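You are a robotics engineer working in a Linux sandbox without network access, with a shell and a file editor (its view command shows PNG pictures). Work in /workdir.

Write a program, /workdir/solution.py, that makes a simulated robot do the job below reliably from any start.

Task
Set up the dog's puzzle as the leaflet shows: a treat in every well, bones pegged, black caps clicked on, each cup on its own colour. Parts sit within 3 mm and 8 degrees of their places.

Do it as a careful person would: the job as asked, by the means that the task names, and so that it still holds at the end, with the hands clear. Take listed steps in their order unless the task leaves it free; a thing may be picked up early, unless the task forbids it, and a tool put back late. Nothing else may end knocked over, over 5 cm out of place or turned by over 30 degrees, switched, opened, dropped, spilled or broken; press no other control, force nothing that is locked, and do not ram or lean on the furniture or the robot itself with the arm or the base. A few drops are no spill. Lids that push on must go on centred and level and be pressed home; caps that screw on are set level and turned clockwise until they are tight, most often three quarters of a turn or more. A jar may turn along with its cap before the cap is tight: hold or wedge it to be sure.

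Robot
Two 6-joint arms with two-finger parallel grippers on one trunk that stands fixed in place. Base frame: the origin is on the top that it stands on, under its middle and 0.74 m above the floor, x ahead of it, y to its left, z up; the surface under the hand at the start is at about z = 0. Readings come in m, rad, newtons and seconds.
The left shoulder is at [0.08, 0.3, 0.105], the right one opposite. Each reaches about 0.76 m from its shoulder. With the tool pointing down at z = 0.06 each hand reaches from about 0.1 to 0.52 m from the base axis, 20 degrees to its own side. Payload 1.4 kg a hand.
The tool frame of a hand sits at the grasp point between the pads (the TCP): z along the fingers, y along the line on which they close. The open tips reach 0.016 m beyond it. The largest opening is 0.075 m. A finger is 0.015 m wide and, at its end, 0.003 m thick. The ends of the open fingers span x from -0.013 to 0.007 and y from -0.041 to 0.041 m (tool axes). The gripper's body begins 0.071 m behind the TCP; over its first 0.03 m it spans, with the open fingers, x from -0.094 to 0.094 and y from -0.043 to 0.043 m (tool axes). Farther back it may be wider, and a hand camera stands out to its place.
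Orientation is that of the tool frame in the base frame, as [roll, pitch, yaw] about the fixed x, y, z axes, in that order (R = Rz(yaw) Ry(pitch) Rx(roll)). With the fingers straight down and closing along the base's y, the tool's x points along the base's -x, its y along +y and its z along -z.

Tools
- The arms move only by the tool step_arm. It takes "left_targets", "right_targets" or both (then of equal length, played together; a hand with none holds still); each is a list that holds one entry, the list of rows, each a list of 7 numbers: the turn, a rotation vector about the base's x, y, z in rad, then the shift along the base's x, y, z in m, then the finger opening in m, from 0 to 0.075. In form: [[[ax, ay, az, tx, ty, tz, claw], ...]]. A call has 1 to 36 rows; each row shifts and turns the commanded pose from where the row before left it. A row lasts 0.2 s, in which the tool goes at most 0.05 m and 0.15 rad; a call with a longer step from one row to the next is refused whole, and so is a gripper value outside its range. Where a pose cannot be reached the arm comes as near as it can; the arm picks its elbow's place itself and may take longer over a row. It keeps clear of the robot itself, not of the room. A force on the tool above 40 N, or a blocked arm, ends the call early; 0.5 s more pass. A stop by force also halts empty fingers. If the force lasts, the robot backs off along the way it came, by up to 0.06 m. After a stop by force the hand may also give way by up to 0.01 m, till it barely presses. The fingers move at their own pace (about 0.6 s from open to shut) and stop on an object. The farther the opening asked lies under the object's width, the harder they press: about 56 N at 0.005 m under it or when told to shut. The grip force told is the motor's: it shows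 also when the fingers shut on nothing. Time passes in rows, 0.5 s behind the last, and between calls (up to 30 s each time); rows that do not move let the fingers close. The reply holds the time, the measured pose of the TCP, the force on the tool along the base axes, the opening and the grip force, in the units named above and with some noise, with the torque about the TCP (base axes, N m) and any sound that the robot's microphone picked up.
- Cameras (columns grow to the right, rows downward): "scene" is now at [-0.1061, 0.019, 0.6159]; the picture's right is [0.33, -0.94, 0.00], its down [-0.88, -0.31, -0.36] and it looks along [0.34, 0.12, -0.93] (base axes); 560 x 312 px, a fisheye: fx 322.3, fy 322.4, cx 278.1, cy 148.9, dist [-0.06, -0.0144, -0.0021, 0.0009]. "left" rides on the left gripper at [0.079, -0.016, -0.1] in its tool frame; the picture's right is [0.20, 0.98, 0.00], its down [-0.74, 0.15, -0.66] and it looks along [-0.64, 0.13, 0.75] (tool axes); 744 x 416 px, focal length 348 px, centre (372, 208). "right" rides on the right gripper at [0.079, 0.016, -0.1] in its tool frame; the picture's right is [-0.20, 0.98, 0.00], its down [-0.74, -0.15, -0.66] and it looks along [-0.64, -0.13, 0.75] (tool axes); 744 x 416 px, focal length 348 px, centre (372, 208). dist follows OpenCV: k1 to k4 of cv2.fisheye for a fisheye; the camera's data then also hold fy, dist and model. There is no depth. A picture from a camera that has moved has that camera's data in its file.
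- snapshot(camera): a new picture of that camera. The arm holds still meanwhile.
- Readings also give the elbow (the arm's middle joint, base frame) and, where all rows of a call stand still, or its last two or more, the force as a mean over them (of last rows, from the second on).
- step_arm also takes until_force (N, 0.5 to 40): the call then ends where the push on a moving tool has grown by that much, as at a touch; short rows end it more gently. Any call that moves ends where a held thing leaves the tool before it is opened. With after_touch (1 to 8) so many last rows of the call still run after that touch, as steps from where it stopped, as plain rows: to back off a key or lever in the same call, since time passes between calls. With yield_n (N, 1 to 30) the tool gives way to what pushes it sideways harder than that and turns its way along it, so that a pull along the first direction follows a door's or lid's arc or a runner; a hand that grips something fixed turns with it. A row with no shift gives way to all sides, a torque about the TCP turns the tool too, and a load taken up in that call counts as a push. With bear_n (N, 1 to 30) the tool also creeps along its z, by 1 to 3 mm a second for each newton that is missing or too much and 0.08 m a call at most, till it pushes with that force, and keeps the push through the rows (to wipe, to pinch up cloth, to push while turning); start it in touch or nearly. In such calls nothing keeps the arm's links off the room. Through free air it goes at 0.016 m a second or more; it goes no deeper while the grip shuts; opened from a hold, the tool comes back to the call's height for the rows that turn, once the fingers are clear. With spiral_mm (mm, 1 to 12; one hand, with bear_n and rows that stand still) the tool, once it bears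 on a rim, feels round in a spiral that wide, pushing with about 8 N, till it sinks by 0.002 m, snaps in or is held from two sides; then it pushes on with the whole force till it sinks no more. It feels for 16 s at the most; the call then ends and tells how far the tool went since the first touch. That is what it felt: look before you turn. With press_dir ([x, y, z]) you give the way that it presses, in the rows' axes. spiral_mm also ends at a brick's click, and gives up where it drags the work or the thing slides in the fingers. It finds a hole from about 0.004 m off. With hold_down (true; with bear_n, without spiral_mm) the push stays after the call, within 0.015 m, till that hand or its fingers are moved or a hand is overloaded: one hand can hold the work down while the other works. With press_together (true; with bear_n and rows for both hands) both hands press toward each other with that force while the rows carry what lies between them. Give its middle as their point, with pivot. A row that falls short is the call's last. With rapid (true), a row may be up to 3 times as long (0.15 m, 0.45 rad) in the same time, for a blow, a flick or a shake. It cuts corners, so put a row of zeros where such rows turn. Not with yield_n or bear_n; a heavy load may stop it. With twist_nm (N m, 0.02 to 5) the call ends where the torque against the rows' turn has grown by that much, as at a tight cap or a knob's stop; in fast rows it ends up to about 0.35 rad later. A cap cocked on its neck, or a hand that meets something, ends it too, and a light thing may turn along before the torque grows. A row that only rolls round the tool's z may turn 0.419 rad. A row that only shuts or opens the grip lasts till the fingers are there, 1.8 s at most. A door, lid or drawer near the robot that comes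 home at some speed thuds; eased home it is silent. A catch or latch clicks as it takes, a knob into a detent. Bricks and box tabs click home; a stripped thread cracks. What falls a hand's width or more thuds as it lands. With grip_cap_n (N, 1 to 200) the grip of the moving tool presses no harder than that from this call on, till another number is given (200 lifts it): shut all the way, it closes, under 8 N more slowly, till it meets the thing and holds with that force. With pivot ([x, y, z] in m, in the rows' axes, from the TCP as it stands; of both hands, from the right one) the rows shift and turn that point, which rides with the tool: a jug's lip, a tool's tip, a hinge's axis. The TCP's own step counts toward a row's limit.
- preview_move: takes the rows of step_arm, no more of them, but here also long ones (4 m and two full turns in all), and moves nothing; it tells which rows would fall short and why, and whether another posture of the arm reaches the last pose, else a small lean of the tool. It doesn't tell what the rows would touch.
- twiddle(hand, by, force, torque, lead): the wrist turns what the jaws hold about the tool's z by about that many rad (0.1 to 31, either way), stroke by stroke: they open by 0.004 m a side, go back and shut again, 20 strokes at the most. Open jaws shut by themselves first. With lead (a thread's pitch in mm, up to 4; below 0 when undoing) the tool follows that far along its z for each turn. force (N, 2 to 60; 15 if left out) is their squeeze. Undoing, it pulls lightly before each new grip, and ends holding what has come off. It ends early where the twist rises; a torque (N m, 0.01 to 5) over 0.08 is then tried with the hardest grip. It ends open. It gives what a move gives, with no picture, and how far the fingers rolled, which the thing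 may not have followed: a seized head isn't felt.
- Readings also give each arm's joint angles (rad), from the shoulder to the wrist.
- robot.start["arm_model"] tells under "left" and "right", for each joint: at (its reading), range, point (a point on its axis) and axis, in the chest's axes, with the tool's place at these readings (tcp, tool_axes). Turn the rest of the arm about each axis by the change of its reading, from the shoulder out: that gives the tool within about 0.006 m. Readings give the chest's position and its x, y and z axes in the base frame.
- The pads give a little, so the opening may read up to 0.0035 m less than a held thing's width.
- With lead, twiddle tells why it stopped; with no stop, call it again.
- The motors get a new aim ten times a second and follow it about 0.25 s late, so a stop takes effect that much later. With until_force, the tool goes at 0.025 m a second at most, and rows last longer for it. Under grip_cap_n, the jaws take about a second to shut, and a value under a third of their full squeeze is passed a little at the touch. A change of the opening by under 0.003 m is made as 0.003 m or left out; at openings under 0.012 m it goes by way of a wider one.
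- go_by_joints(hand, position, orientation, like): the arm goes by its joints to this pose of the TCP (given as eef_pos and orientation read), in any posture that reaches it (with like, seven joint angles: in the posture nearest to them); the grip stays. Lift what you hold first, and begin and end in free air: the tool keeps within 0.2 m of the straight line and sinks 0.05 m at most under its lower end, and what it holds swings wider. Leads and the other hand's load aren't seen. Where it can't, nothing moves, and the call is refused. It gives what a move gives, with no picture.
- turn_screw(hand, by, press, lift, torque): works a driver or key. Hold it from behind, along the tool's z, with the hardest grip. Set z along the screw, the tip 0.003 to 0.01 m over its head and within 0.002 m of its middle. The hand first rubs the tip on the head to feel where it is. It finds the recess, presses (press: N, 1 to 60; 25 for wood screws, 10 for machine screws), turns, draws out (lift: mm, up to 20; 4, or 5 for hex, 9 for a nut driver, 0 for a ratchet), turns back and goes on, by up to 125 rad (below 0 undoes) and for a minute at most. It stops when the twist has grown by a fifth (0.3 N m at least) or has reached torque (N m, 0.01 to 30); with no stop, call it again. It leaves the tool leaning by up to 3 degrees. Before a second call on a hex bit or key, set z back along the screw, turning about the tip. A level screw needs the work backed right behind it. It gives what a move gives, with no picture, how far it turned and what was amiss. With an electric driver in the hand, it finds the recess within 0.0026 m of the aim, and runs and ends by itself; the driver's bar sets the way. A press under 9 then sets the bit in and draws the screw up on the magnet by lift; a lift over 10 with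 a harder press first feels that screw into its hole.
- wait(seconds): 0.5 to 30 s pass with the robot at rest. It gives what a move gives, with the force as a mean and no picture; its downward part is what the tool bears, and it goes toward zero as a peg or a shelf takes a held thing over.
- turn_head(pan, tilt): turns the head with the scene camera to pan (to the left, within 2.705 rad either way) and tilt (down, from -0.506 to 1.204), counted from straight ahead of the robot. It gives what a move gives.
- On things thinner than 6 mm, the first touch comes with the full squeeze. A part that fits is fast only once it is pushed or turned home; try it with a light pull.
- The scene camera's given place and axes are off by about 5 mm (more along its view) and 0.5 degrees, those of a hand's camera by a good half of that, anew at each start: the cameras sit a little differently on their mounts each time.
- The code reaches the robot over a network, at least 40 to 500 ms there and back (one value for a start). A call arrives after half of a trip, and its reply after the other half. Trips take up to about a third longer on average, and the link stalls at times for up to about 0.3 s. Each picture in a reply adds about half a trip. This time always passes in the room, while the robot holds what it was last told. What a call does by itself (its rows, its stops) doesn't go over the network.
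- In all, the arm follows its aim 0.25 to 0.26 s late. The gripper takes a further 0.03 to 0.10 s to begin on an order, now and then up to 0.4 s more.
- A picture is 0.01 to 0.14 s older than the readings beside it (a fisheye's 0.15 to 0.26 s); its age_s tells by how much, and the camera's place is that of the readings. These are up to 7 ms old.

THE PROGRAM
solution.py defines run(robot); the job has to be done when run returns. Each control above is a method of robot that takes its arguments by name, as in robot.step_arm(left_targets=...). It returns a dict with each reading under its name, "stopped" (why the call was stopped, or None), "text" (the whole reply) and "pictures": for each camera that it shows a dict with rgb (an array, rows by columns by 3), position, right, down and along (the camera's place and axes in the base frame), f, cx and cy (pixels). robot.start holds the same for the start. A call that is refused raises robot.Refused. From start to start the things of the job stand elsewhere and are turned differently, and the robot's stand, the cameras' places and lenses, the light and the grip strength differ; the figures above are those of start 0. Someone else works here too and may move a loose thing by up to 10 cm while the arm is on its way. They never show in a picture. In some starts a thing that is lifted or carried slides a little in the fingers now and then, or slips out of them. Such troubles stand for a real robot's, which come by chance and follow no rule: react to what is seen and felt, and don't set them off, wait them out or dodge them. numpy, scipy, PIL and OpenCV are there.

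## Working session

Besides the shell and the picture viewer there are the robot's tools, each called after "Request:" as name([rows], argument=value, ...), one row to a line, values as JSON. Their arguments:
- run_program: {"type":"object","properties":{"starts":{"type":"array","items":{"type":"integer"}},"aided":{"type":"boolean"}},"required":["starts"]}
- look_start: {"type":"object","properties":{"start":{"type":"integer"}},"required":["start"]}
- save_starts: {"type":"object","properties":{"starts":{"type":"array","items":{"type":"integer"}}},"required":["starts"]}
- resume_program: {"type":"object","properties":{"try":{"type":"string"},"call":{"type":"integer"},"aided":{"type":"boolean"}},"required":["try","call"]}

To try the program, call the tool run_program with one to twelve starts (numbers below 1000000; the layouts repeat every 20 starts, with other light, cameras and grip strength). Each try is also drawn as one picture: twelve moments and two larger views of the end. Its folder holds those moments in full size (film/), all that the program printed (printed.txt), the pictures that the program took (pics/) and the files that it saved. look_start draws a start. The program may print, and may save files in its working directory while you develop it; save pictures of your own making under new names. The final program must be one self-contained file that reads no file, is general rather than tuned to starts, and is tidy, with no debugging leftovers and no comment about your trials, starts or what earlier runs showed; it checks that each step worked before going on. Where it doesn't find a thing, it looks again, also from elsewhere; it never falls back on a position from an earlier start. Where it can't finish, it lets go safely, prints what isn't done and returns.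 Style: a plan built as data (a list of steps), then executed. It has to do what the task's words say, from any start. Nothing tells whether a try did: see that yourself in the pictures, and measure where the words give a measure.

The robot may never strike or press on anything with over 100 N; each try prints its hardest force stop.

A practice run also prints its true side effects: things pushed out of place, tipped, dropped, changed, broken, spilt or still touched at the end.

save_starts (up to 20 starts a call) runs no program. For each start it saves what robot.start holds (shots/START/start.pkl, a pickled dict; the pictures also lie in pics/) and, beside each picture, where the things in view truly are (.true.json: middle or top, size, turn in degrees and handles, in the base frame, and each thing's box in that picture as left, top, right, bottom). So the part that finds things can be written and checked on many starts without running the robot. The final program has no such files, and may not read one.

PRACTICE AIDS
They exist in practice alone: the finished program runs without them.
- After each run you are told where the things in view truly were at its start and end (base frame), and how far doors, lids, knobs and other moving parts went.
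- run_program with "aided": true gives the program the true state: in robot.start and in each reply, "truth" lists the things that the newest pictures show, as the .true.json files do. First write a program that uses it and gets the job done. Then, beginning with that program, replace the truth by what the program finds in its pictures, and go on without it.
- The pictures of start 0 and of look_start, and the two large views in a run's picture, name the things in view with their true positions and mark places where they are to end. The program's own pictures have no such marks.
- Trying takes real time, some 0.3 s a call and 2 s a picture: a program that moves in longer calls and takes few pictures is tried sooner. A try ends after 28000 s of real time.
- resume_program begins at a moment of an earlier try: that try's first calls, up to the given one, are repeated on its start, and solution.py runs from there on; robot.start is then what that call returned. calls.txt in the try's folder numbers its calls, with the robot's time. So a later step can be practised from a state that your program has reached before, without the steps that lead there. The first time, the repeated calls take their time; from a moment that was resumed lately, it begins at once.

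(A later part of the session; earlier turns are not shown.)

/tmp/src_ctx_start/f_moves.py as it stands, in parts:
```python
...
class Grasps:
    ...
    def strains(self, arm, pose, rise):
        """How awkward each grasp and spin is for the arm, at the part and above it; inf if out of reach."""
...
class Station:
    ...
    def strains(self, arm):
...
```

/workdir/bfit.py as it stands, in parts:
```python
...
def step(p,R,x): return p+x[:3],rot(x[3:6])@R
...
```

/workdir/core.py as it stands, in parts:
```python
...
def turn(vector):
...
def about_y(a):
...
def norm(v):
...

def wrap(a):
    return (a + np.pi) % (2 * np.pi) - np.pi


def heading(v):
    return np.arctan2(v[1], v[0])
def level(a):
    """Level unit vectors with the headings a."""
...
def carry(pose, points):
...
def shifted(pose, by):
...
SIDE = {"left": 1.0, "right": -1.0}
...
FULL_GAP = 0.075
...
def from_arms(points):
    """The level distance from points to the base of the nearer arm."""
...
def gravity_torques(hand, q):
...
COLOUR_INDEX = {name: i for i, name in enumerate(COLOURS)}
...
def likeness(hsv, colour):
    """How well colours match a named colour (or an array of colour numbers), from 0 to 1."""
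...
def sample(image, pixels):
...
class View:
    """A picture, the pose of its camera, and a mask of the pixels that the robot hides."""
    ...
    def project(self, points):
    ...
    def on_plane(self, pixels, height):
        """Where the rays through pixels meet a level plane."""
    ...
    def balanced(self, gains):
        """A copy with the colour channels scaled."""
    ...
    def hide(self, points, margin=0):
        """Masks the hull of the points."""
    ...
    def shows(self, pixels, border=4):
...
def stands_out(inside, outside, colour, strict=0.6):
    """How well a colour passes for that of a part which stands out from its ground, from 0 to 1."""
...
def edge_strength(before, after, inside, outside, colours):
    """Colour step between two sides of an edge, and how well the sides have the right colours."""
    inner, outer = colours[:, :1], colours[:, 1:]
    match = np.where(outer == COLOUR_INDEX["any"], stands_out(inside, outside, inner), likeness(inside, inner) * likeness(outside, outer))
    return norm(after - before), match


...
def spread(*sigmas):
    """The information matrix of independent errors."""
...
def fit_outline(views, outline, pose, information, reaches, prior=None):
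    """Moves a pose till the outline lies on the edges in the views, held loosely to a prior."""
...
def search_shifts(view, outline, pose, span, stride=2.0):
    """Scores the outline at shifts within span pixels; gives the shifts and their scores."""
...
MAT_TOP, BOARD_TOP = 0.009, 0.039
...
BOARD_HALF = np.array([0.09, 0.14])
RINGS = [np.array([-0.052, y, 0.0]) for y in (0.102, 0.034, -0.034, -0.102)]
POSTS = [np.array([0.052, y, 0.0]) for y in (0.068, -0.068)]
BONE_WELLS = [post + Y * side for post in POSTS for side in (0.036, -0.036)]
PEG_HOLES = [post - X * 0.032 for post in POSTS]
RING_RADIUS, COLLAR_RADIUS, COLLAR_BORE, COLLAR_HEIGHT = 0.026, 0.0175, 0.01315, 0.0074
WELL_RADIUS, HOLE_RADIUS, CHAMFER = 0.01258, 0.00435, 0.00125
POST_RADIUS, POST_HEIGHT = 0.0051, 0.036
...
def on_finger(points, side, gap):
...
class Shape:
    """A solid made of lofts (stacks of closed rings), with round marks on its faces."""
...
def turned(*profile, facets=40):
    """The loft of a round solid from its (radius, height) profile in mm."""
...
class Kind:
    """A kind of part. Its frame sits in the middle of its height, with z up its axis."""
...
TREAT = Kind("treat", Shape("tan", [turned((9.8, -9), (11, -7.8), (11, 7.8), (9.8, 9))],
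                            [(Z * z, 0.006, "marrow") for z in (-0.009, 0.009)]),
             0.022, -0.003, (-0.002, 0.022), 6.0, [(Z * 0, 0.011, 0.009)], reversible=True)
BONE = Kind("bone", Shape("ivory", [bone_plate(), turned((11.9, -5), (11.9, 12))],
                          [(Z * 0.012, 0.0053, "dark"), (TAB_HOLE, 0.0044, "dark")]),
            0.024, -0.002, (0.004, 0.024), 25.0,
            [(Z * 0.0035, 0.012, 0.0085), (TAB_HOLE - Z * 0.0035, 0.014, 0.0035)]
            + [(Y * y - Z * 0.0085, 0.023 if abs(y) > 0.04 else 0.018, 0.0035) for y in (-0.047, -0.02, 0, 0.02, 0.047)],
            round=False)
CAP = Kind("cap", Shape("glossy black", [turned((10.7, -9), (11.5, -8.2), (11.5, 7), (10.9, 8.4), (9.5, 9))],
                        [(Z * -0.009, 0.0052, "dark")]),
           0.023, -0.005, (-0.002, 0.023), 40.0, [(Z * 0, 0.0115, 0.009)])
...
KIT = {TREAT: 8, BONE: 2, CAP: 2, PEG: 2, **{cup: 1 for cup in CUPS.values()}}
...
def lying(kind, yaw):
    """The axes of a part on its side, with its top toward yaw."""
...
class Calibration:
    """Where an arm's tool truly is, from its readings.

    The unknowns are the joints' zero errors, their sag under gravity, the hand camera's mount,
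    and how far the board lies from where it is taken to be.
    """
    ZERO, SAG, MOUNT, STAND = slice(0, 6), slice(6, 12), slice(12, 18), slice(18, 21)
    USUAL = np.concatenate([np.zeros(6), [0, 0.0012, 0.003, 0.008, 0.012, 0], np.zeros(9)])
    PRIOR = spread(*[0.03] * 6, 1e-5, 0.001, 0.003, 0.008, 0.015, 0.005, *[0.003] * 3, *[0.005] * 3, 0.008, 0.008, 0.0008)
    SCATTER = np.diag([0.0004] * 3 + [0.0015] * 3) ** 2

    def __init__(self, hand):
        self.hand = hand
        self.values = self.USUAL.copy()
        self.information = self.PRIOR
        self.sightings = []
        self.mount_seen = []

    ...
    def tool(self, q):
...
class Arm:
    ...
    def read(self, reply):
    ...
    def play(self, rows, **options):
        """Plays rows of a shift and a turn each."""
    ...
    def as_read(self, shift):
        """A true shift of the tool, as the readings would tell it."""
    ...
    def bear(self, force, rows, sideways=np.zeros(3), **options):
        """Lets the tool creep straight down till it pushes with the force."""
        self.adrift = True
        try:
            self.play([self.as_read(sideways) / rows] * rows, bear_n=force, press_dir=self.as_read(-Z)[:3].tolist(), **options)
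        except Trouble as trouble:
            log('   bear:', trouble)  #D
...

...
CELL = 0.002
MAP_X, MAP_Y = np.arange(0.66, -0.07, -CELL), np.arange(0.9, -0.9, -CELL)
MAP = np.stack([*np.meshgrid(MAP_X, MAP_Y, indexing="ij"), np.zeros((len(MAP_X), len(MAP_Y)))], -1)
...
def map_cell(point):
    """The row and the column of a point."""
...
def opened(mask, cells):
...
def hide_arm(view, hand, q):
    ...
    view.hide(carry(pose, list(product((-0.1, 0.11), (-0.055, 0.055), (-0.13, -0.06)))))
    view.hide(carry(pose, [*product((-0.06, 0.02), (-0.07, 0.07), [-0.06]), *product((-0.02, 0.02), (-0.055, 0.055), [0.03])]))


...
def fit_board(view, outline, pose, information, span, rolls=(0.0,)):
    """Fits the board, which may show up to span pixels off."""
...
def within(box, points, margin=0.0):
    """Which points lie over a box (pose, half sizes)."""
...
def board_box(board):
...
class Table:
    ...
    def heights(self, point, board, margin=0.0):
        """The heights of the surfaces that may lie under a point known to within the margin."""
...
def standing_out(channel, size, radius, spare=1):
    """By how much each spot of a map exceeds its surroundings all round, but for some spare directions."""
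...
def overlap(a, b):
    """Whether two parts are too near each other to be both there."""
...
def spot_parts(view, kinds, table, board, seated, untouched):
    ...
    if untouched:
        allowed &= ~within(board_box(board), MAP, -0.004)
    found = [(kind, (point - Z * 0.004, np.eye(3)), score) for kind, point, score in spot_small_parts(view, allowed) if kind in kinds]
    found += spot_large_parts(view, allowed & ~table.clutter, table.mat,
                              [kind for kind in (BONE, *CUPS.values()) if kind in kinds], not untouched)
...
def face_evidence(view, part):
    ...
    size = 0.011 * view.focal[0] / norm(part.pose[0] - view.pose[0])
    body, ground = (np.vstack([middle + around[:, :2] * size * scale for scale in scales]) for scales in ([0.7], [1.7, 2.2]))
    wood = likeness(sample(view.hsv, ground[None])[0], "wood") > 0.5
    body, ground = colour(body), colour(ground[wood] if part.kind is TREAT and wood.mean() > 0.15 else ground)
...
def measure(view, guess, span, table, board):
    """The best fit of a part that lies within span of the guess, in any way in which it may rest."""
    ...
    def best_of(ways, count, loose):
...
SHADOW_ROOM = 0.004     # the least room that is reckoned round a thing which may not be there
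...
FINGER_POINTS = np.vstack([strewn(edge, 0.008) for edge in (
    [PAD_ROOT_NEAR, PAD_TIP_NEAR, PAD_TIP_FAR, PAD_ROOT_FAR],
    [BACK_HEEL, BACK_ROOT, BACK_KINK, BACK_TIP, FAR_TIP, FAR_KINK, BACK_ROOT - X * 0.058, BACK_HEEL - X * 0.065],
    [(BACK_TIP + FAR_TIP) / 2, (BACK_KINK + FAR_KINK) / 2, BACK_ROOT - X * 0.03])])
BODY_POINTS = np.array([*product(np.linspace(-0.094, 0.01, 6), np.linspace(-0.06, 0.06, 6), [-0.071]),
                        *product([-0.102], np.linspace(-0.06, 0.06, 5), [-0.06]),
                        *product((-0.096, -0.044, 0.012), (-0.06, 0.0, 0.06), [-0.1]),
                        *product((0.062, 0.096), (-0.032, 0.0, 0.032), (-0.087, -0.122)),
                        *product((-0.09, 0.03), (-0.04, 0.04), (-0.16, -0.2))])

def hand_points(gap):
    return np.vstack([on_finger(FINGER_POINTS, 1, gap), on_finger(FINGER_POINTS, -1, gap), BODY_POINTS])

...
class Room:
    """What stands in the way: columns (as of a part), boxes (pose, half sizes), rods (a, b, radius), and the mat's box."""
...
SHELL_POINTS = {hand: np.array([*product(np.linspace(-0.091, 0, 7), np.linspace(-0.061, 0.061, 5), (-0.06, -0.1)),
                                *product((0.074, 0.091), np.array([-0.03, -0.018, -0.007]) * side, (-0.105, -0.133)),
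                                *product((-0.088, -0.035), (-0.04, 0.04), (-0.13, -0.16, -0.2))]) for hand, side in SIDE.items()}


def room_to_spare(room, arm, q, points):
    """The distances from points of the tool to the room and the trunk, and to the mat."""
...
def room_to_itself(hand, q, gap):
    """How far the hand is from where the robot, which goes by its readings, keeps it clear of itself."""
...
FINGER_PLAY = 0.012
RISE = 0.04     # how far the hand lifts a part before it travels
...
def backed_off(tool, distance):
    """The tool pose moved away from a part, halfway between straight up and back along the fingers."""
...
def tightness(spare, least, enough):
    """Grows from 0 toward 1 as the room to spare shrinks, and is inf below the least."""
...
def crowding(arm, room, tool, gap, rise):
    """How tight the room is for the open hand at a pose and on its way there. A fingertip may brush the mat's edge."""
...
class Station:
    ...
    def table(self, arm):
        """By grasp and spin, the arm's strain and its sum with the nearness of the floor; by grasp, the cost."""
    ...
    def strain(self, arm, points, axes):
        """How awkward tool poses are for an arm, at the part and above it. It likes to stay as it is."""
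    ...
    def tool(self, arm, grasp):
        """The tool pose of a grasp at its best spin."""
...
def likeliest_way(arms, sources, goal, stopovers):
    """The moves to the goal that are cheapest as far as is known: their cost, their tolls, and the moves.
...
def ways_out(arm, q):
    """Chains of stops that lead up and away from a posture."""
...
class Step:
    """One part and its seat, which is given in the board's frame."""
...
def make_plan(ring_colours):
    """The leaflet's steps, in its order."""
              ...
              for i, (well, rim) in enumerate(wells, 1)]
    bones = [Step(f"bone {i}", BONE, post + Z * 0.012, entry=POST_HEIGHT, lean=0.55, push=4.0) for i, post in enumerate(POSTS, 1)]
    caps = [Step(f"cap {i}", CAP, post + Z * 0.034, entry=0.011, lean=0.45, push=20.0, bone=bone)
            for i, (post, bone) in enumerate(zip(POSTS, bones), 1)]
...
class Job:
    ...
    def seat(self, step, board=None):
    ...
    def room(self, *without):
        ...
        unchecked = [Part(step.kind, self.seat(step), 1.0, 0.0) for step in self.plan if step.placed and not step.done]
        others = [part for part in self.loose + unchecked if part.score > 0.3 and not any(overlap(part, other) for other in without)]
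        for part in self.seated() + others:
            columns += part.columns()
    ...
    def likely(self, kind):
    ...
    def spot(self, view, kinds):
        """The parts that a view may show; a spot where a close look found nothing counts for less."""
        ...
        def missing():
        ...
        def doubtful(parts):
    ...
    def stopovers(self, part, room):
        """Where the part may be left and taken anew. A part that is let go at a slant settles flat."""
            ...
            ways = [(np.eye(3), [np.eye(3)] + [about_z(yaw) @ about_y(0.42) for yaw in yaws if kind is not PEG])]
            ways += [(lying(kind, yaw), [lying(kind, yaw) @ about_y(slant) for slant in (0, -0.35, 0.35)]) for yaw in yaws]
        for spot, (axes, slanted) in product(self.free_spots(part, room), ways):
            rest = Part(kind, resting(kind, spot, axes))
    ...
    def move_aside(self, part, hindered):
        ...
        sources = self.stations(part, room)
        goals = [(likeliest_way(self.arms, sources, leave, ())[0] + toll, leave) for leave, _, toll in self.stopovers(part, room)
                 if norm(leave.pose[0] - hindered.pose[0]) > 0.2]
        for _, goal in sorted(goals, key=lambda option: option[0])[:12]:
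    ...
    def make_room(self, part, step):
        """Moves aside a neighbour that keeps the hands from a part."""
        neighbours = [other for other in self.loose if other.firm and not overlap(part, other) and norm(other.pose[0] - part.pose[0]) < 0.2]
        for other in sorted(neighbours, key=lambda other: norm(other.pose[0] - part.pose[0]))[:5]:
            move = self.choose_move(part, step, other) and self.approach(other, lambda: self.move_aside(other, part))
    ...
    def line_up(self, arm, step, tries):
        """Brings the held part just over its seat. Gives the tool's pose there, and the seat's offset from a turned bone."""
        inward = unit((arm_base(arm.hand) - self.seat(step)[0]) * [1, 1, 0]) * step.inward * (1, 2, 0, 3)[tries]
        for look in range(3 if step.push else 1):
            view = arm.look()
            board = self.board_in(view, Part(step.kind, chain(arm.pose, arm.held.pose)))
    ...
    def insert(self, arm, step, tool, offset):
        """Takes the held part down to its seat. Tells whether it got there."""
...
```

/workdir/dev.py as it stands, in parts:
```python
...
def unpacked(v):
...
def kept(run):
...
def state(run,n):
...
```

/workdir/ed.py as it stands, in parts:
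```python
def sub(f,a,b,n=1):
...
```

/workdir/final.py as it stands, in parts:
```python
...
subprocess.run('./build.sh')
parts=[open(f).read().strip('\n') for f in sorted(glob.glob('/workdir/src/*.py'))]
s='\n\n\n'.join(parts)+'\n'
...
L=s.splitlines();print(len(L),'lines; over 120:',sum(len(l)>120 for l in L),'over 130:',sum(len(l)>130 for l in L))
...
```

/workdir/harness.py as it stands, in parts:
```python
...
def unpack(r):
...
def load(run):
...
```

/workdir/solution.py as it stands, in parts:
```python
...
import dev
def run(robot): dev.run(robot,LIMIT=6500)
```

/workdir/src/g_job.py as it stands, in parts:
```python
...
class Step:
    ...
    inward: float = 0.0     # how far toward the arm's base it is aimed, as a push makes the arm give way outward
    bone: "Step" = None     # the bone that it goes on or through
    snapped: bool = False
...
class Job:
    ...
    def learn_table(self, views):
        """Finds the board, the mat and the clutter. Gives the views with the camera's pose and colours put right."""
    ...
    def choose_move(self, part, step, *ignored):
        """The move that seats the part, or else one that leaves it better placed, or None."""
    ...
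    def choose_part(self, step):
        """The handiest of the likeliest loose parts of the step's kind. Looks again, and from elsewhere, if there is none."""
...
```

```bash
cd /workdir; cp -r src /tmp/src_ctx5b; cp core.py /tmp/core_before.py; cat > /tmp/e.py <<'E'
R={
('b_vision.py',175,1):'''    match = np.where(outer == COLOUR_INDEX["any"], stands_out(inside, outside, inner),
                     likeness(inside, inner) * likeness(outside, outer))''',
('b_vision.py',285,1):'''        holes = [(well, WELL_RADIUS, 32) for well in BONE_WELLS] + [(hole, HOLE_RADIUS, 16) for hole in PEG_HOLES]
        for centre, radius, count in holes:''',
('bb_shapes.py',96,1):'''            + [(Y * y - Z * 0.0085, radius, 0.0035)
               for y, radius in ((-0.047, 0.023), (-0.02, 0.018), (0, 0.018), (0.02, 0.018), (0.047, 0.023))],''',
('bb_shapes.py',101,2):'''PEG_LOFT = turned((3.2, -19), (3.8, -18.4), (3.8, -2), (6.8, -1.99), (8.9, 0.2), (8.9, 15.9), (8, 18.1), (5.8, 19))
PEG = Kind("peg", Shape("glossy orange", [PEG_LOFT]),''',
('bb_shapes.py',104,2):'''CUP_LOFT = turned((22, -21), (22, -10.2), (18.2, -2.5), (16.1, 19.5), (14.8, 21), facets=56)
CUPS = {colour: Kind(f"{colour} cup", Shape(colour, [CUP_LOFT], glossy=True),''',
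('c_arm.py',19,1):'''    PRIOR = spread(*[0.03] * 6, 1e-5, 0.001, 0.003, 0.008, 0.015, 0.005,
                   *[0.003] * 3, *[0.005] * 3, 0.008, 0.008, 0.0008)''',
('c_arm.py',47,1):'''        by_mount = np.kron(np.eye(2), self.tool(q)[1])
        return np.hstack([by_joint, by_joint * gravity_torques(self.hand, q), by_mount, np.eye(6, 3)])''',
('c_arm.py',193,1):'''            self.play([self.as_read(sideways) / rows] * rows, bear_n=force,
                      press_dir=self.as_read(-Z)[:3].tolist(), **options)''',
('d_survey.py',15,1):'''    cell = np.round(([MAP_X[0], MAP_Y[0]] - point[:2]) / CELL).astype(int)
    return tuple(np.clip(cell, 0, np.array(MAP.shape[:2]) - 1))''',
('d_survey.py',60,1):'''    view.hide(carry(pose, [*product((-0.06, 0.02), (-0.07, 0.07), [-0.06]),
                           *product((-0.02, 0.02), (-0.055, 0.055), [0.03])]))''',
('d_survey.py',115,1):'''    rgb = np.vstack([sample(view.rgb, view.project(beside))[view.shows(view.project(beside))] for view in views])''',
('d_survey.py',166,1):'''                abreast = within(self.mat, MAP * Y + X * self.mat[0][0][0])
                paper = MAP[opened(mask & white & odd & abreast, 3)] + Z * MAT_TOP / 2''',
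('d_survey.py',180,1):'''                bounds = np.arange(BOARD_HALF[axis], 0.55, CELL)
                counts, _ = np.histogram(local @ outward, bounds, weights=slopes @ outward)''',
('d_survey.py',235,2):'''    dark = standing_out(-np.maximum.reduce([red, green, blue]), 0.005, 0.025) * likeness(middle, "black")
    evidence = {TREAT: core / 0.2 + body / 0.5 - np.maximum(orange - 0.3, 0) * 8,
                CAP: dark / 0.5,''',
('d_survey.py',278,1):'''                    prior = spread(0.01, 0.01, 0.001, 0.01, 0.01, 0.2)
                    pose = fit_outline([view], kind.shape, pose, prior, (4, 3, 2)).pose''',
('d_survey.py',293,1):'''    found = [(kind, (point - Z * 0.004, np.eye(3)), score)
             for kind, point, score in spot_small_parts(view, allowed) if kind in kinds]''',
('d_survey.py',301,3):'''        by_clutter = fringe[map_cell(view.on_plane(pixel, MAT_TOP / 2))]
        if ground == BOARD_TOP and kind in (TREAT, CAP) or by_clutter and kind not in CUPS.values():
            part.score *= 0.4
        on_ring = norm(carry(board, RINGS) - view.on_plane(pixel, BOARD_TOP)).min() < RING_RADIUS
        is_ring = on_ring and kind not in (TREAT, PEG)''',
('d_survey.py',353,1):'''    body, ground = (np.vstack([middle + around[:, :2] * size * scale for scale in scales])
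                    for scales in ([0.7], [1.7, 2.2]))''',
('d_survey.py',358,1):'''    radii = np.array([0.0025, 0.0055, 0.0078])[:, None, None]
    rings = view.project(carry(part.pose, radii * around + Z * np.sign(facing) * part.kind.half))''',
('d_survey.py',378,1):'''        start = view.on_plane(pixel, height), axes
        shifts, scores = search_shifts(view, kind.shape, start, pixels, max(2.0, pixels / 14))''',
('d_survey.py',384,1):'''        heights = table.heights(part.pose[0], board, 0.008 + kind.width * loose)
        sag = min((height - lowest for height in heights), key=abs)''',
('d_survey.py',399,1):'''        as_guessed = guess.pose[1], carry(guess.pose, kind.shape.corners)[:, 2].min()
        parts += best_of([as_guessed], 1, float(guess.tilt > 0.1))''',
('d_survey.py',402,1):'''        leans = (0.25, 0.45, 0.65) if kind.round else (0.12, 0.25)
        leaning = [turn(level(a) * lean) @ base for a in np.arange(8) * np.pi / 4 for lean in leans]''',
('d_survey.py',410,1):'''    top = np.vstack([r * level(np.arange(16) * np.pi / 8) for r in (0.002, 0.004, 0.006, 0.008)]) + Z * TREAT.half
    points = carry(seat, top)''',
('d_survey.py',423,1):'''    """A held part in the tool's frame. It is taken to have slid or swung only where that fits clearly better."""''',
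('d_survey.py',431,2):'''        information = spread(0.002, 0.0005, 0.0015, 0.04, 0.1, 0.06)
        return fit_outline([view], part.kind.shape, pose, information, (6, 4, 3, 2, 2), prior=(part.pose[0], pose[1]))''',
('e_room.py',42,1):'''    """What stands in the way: columns (as of a part), boxes (pose, half sizes), rods (a, b, radius), and the mat."""''',
('e_room.py',73,1):'''                                *product((-0.088, -0.035), (-0.04, 0.04), (-0.13, -0.16, -0.2))])
                for hand, side in SIDE.items()}''',
('e_room.py',85,1):'''    points = carry(pose, np.vstack([finger_points(gap), SHELL_POINTS[hand]]))''',
('f_moves.py',51,1):'''    way = tool, shifted(tool, Z * 0.005), backed_off(tool, RISE / 2), backed_off(tool, RISE), shifted(tool, Z * rise)
    for pose in way:''',
('f_moves.py',85,1):'''            slant = 0.5 * lean**2 + (lean / most) ** 4 + 6 * axes[:, 2, 1] ** 2
            strains[upright] = slant + self.strain(arm, points, axes)''',
('f_moves.py',90,1):'''            over_floor = points[:, 2] + (axes[:, 2] @ BODY_POINTS.T).min(1) - self.floor
            bounds[upright] += tightness(over_floor, SHADOW_ROOM, 0.018) * 2.5''',
('f_moves.py',116,1):'''                gap = self.grasps.widths[grasp] + FINGER_PLAY
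                cost = strains[grasp, spin] + crowding(arm, self.room, tool, gap, self.rise)''',
('f_moves.py',209,1):'''    spare = np.min(room_to_spare(room, arm, q, hand_points(FULL_GAP)))
    return min(spare, room_to_itself(arm.hand, q, FULL_GAP)) > 0.035''',
('f_moves.py',254,1):'''        detours = (out + back[::-1] + [goal] for out in ways_out(arm, arm.q) for back in ways_out(arm, goal))
        best = min(detours, key=cost)''',
('g_job.py',25,1):'''    wells = [(well, 0.0) for well in BONE_WELLS[::-1]] + [(ring, COLLAR_HEIGHT) for ring in RINGS[::-1]]''',
('g_job.py',28,1):'''    bones = [Step(f"bone {i}", BONE, post + Z * 0.012, entry=POST_HEIGHT, lean=0.55, push=4.0)
             for i, post in enumerate(POSTS, 1)]''',
('g_job.py',69,2):'''        """What is in the way, but for the given parts."""
        columns = [[*foot[:2], POST_RADIUS, BOARD_TOP + POST_HEIGHT, True] for foot in carry(self.board, POSTS)]
        columns += [[*foot[:2], COLLAR_RADIUS, BOARD_TOP + COLLAR_HEIGHT, True] for foot in carry(self.board, RINGS)]''',
('g_job.py',72,1):'''        others = [part for part in self.loose + unchecked
                  if part.score > 0.3 and not any(overlap(part, other) for other in without)]''',
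('g_job.py',75,1):'''        boxes = self.table.boxes + [board_box(self.board)]
        return Room(np.array(columns + self.table.columns), boxes, mat=self.table.mat)''',
('g_job.py',115,1):'''        prior = spread(0.02, 0.02, 0.006, 0.009, 0.009, 0.1)
        fit = fit_board(views[0], self.outline, pose, prior, 10, (-0.04, 0, 0.04))''',
('g_job.py',135,1):'''        shift = norm(carry(here.pose, POSTS + RINGS) - carry(self.board, POSTS + RINGS)).max()
        if here.score > self.SURE and shift > 0.003:''',
('g_job.py',146,1):'''        """Looks over the table with the hand cameras, doubtful spots first, till no part of these kinds is missing."""''',
('g_job.py',148,1):'''            needed = [step.kind for step in self.plan if not step.done]
            return [kind for kind in kinds if len(self.likely(kind)) < needed.count(kind)]''',
('g_job.py',158,1):'''        grid = grid[np.argsort(norm(grid - self.board[0]))]
        targets = np.vstack([*(part.pose[0] for part in doubtful(self.loose)[:2]), grid])''',
('g_job.py',202,1):'''        """Takes a hand camera to where it sees a point well, and hasn't yet looked in vain. Gives that arm."""''',
('g_job.py',284,1):'''        remoteness = 0.3 * np.abs(from_arms(spots) - 0.31) + 0.1 * norm(spots - self.board[0])
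        merit = np.minimum(spare, 0.06) - remoteness + spots[:, 2]''',
('g_job.py',298,1):'''            ways += [(lying(kind, yaw), [lying(kind, yaw) @ about_y(slant) for slant in (0, -0.35, 0.35)])
                     for yaw in yaws]''',
('g_job.py',304,1):'''                risk = 0.3 * (spot[2] == 0) + 0.3 * (i > 0) + 0.3 * rest.tilt + 2 * (kind is PEG)
                toll = 1.5 + norm(spot - part.pose[0]) + risk''',
('g_job.py',321,2):'''        goals = [(likeliest_way(self.arms, sources, leave, ())[0] + toll, leave)
                 for leave, _, toll in self.stopovers(part, room) if norm(leave.pose[0] - hindered.pose[0]) > 0.2]''',
('g_job.py',329,1):'''        """The handiest likely loose part of the step's kind. Looks again, also from elsewhere, if there is none."""''',
('g_job.py',332,1):'''            failures = sum(overlap(part, other) for other in self.stuck)
            return min(strain, 5) + 12 * max(0.75 - part.score, 0) + 6 * failures''',
('g_job.py',368,1):'''        """Looks at a part till the hand is just over the grasp of the move chosen for it. Gives that move, or None."""''',
('g_job.py',392,1):'''        neighbours = [other for other in self.loose
                      if other.firm and not overlap(part, other) and norm(other.pose[0] - part.pose[0]) < 0.2]''',
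('g_job.py',492,1):'''        """Brings the held part just over its seat.

        Gives the tool's pose with the part on the seat, and how far that seat is off where it is on a turned bone.
        """''',
('g_job.py',566,1):'''        in_place = norm(miss[:2]) < 0.004 and abs(miss[2]) < 0.0035 and (step.kind.round or abs(miss[5]) < 0.25)
        return fit.score > 0.27 and in_place''',
('g_job.py',660,1):'''        parkings = [partial(self.park, arm) for arm in self.arms]
        for tidy_up in (self.let_go, self.let_go, self.lower_and_let_go, *parkings):''',
}
for (f,n,k),new in sorted(R.items(),reverse=True):
    p='/workdir/src/'+f;L=open(p).read().split('\n')
    if k>1: print(f,n,*[l[:60]+'...'+l[-25:] for l in L[n-1:n-1+k]],sep='\n   ')
    L[n-1:n-1+k]=new.split('\n');open(p,'w').write('\n'.join(L))
import sys;sys.path.insert(0,'/workdir')
from ed import *
sub('e_room.py','''def hand_points(gap):
    return np.vstack([on_finger(FINGER_POINTS, 1, gap), on_finger(FINGER_POINTS, -1, gap), BODY_POINTS])''','''def finger_points(gap):
    return np.vstack([on_finger(FINGER_POINTS, side, gap) for side in (1, -1)])


def hand_points(gap):
    return np.vstack([finger_points(gap), BODY_POINTS])''')
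sub('b_vision.py','RING_RADIUS, COLLAR_RADIUS, COLLAR_BORE, COLLAR_HEIGHT = 0.026, 0.0175, 0.01315, 0.0074','RING_RADIUS, COLLAR_RADIUS, COLLAR_HEIGHT = 0.026, 0.0175, 0.0074')
sub('a_geometry.py','''def wrap(a):
    return (a + np.pi) % (2 * np.pi) - np.pi


''','')
sub('/workdir/dev.py','KINDS={','def wrap(a): return (a+np.pi)%(2*np.pi)-np.pi\nKINDS={')
E
python3 /tmp/e.py; python3 final.py; cat > /tmp/cmp.py <<'E'
import sys;sys.path[:0]=['/tmp','/workdir']
import core_before as A, core as B, numpy as np
for a,b in zip(A.make_plan(['green','red','yellow','purple']),B.make_plan(['green','red','yellow','purple'])): assert a.name==b.name and np.allclose(a.seat,b.seat) and a.entry==b.entry,(a,b)
for a,b in zip(A.KIT,B.KIT): assert np.allclose(a.shape.edges,b.shape.edges) and str(a.bulk)==str(b.bulk),a.name
print('same')
E
python3 /tmp/cmp.py
```

```text
g_job.py
   321
           goals = [(likeliest_way(self.arms, sources, leave, (...elf.stopovers(part, room)
                    if norm(leave.pose[0] - hindered.pose[0]) >... hindered.pose[0]) > 0.2]
g_job.py
   69
           fixtures = [(post, POST_RADIUS, POST_HEIGHT) for pos...EIGHT) for ring in RINGS]
           columns = [[*carry(self.board, foot)[:2], radius, BO...dius, height in fixtures]
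d_survey.py
   431
           return fit_outline([view], part.kind.shape, pose, sp..., 0.06), (6, 4, 3, 2, 2),
                              prior=(part.pose[0], pose[1]))...=(part.pose[0], pose[1]))
d_survey.py
   301
           if ground == BOARD_TOP and kind in (TREAT, CAP) or f...ind not in CUPS.values():
               part.score *= 0.4...        part.score *= 0.4
           is_ring = kind not in (TREAT, PEG) and norm(carry(bo...TOP)).min() < RING_RADIUS
d_survey.py
   235
       evidence = {TREAT: core / 0.2 + body / 0.5 - np.maximum(...mum(orange - 0.3, 0) * 8,
                   CAP: standing_out(-np.maximum.reduce([red, g...s(middle, "black") / 0.5,
bb_shapes.py
   104
   CUPS = {colour: Kind(f"{colour} cup", Shape(colour, [turned(... (14.8, 21), facets=56)],
                                              glossy=True),...            glossy=True),
bb_shapes.py
   101
   PEG = Kind("peg", Shape("glossy orange", [turned((3.2, -19),... (8.9, 0.2), (8.9, 15.9),
                                             (8, 18.1), (5.8, 1... (8, 18.1), (5.8, 19))]),
once: ['__call__']
colours []
2391 lines; over 120: 0 over 130: 0
[]
same
```

```bash
cd /workdir; cat > /tmp/e.py <<'E'
import sys;sys.path.insert(0,'/workdir')
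from ed import *
sub('g_job.py','''    bone: "Step" = None     # the bone that it goes on or through''','''    bone: object = None     # the step of the bone that it goes on or through''')
E
python3 /tmp/e.py; python3 final.py; cat solution.py; sed -i 's/LIMIT=6500/LIMIT=7200/' solution.py; cp -r src /tmp/src_run22; python3 - <<'E'
# dry run of the first survey and one close look on recorded data
from dev import *
from harness import load,unpack
L=load('021_start23');pics=[unpack(e[2])['pictures']['scene'] for e in L if e[0]=='snapshot' and e[1]['camera']=='scene'][:2]
class R: start=unpack(L[0][2])
j=Job(R());core.log=print
views=[View(p).balanced(1.0) for p in pics][::-1]
for v,q in zip(views,(Job.PARKED,Job.ACROSS)):
    for h in SIDE: hide_arm(v,h,q)
views=j.learn_table(views)
print([(p.kind.name,round(float(p.score),2)) for p in j.spot(views[0],KIT) if p.score>.4])
j.loose=j.spot(views[0],KIT);p=j.choose_part(j.plan[0]);m=j.choose_move(p,j.plan[0]);print(m.cost)
k=[k for k in kept('021_start21') if k[0]=='inspect'][0];j2=state('021_start21',sorted(int(f.split('_')[-1][:-4]) for f in __import__('glob').glob('runs/021_start21/state_*'))[0])
f=measure(unpacked(k[2]),k[3][1],0.018,j2.table,j2.board);print(f.score,k[3][0].score)
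E
```

```text
once: ['__call__']
colours []
2391 lines; over 120: 0 over 130: 0
[]
import sys;sys.path.insert(0,'/workdir')
import dev
def run(robot): dev.run(robot,LIMIT=6500)
weakest ring 0.42
board [295.7 -37.6  39. ] 0.12453785830076311 0.7394438107758676 [102.4 100.   95.1]
[('treat', 0.99), ('treat', 0.99), ('treat', 0.99), ('treat', 0.99), ('treat', 0.99), ('treat', 0.95), ('peg', 0.92), ('peg', 0.91), ('cap', 0.9), ('treat', 0.87), ('red cup', 0.81), ('yellow cup', 0.8), ('treat', 0.8), ('bone', 0.79), ('bone', 0.79), ('cap', 0.78), ('green cup', 0.75), ('purple cup', 0.74), ('cap', 0.42), ('yellow cup', 0.4)]
  way 0.12 after 2 [('r', 38, [347, -141])]
0.11957885957855972
   options 0.82 t0 z9 0.37 t91 z11 0.10 t90 z11 0.37 t91 z11 0.13 t89 z11 0.10 t90 z11 0.04 t90 z11
0.8160715562297858 0.8390748830633687
```

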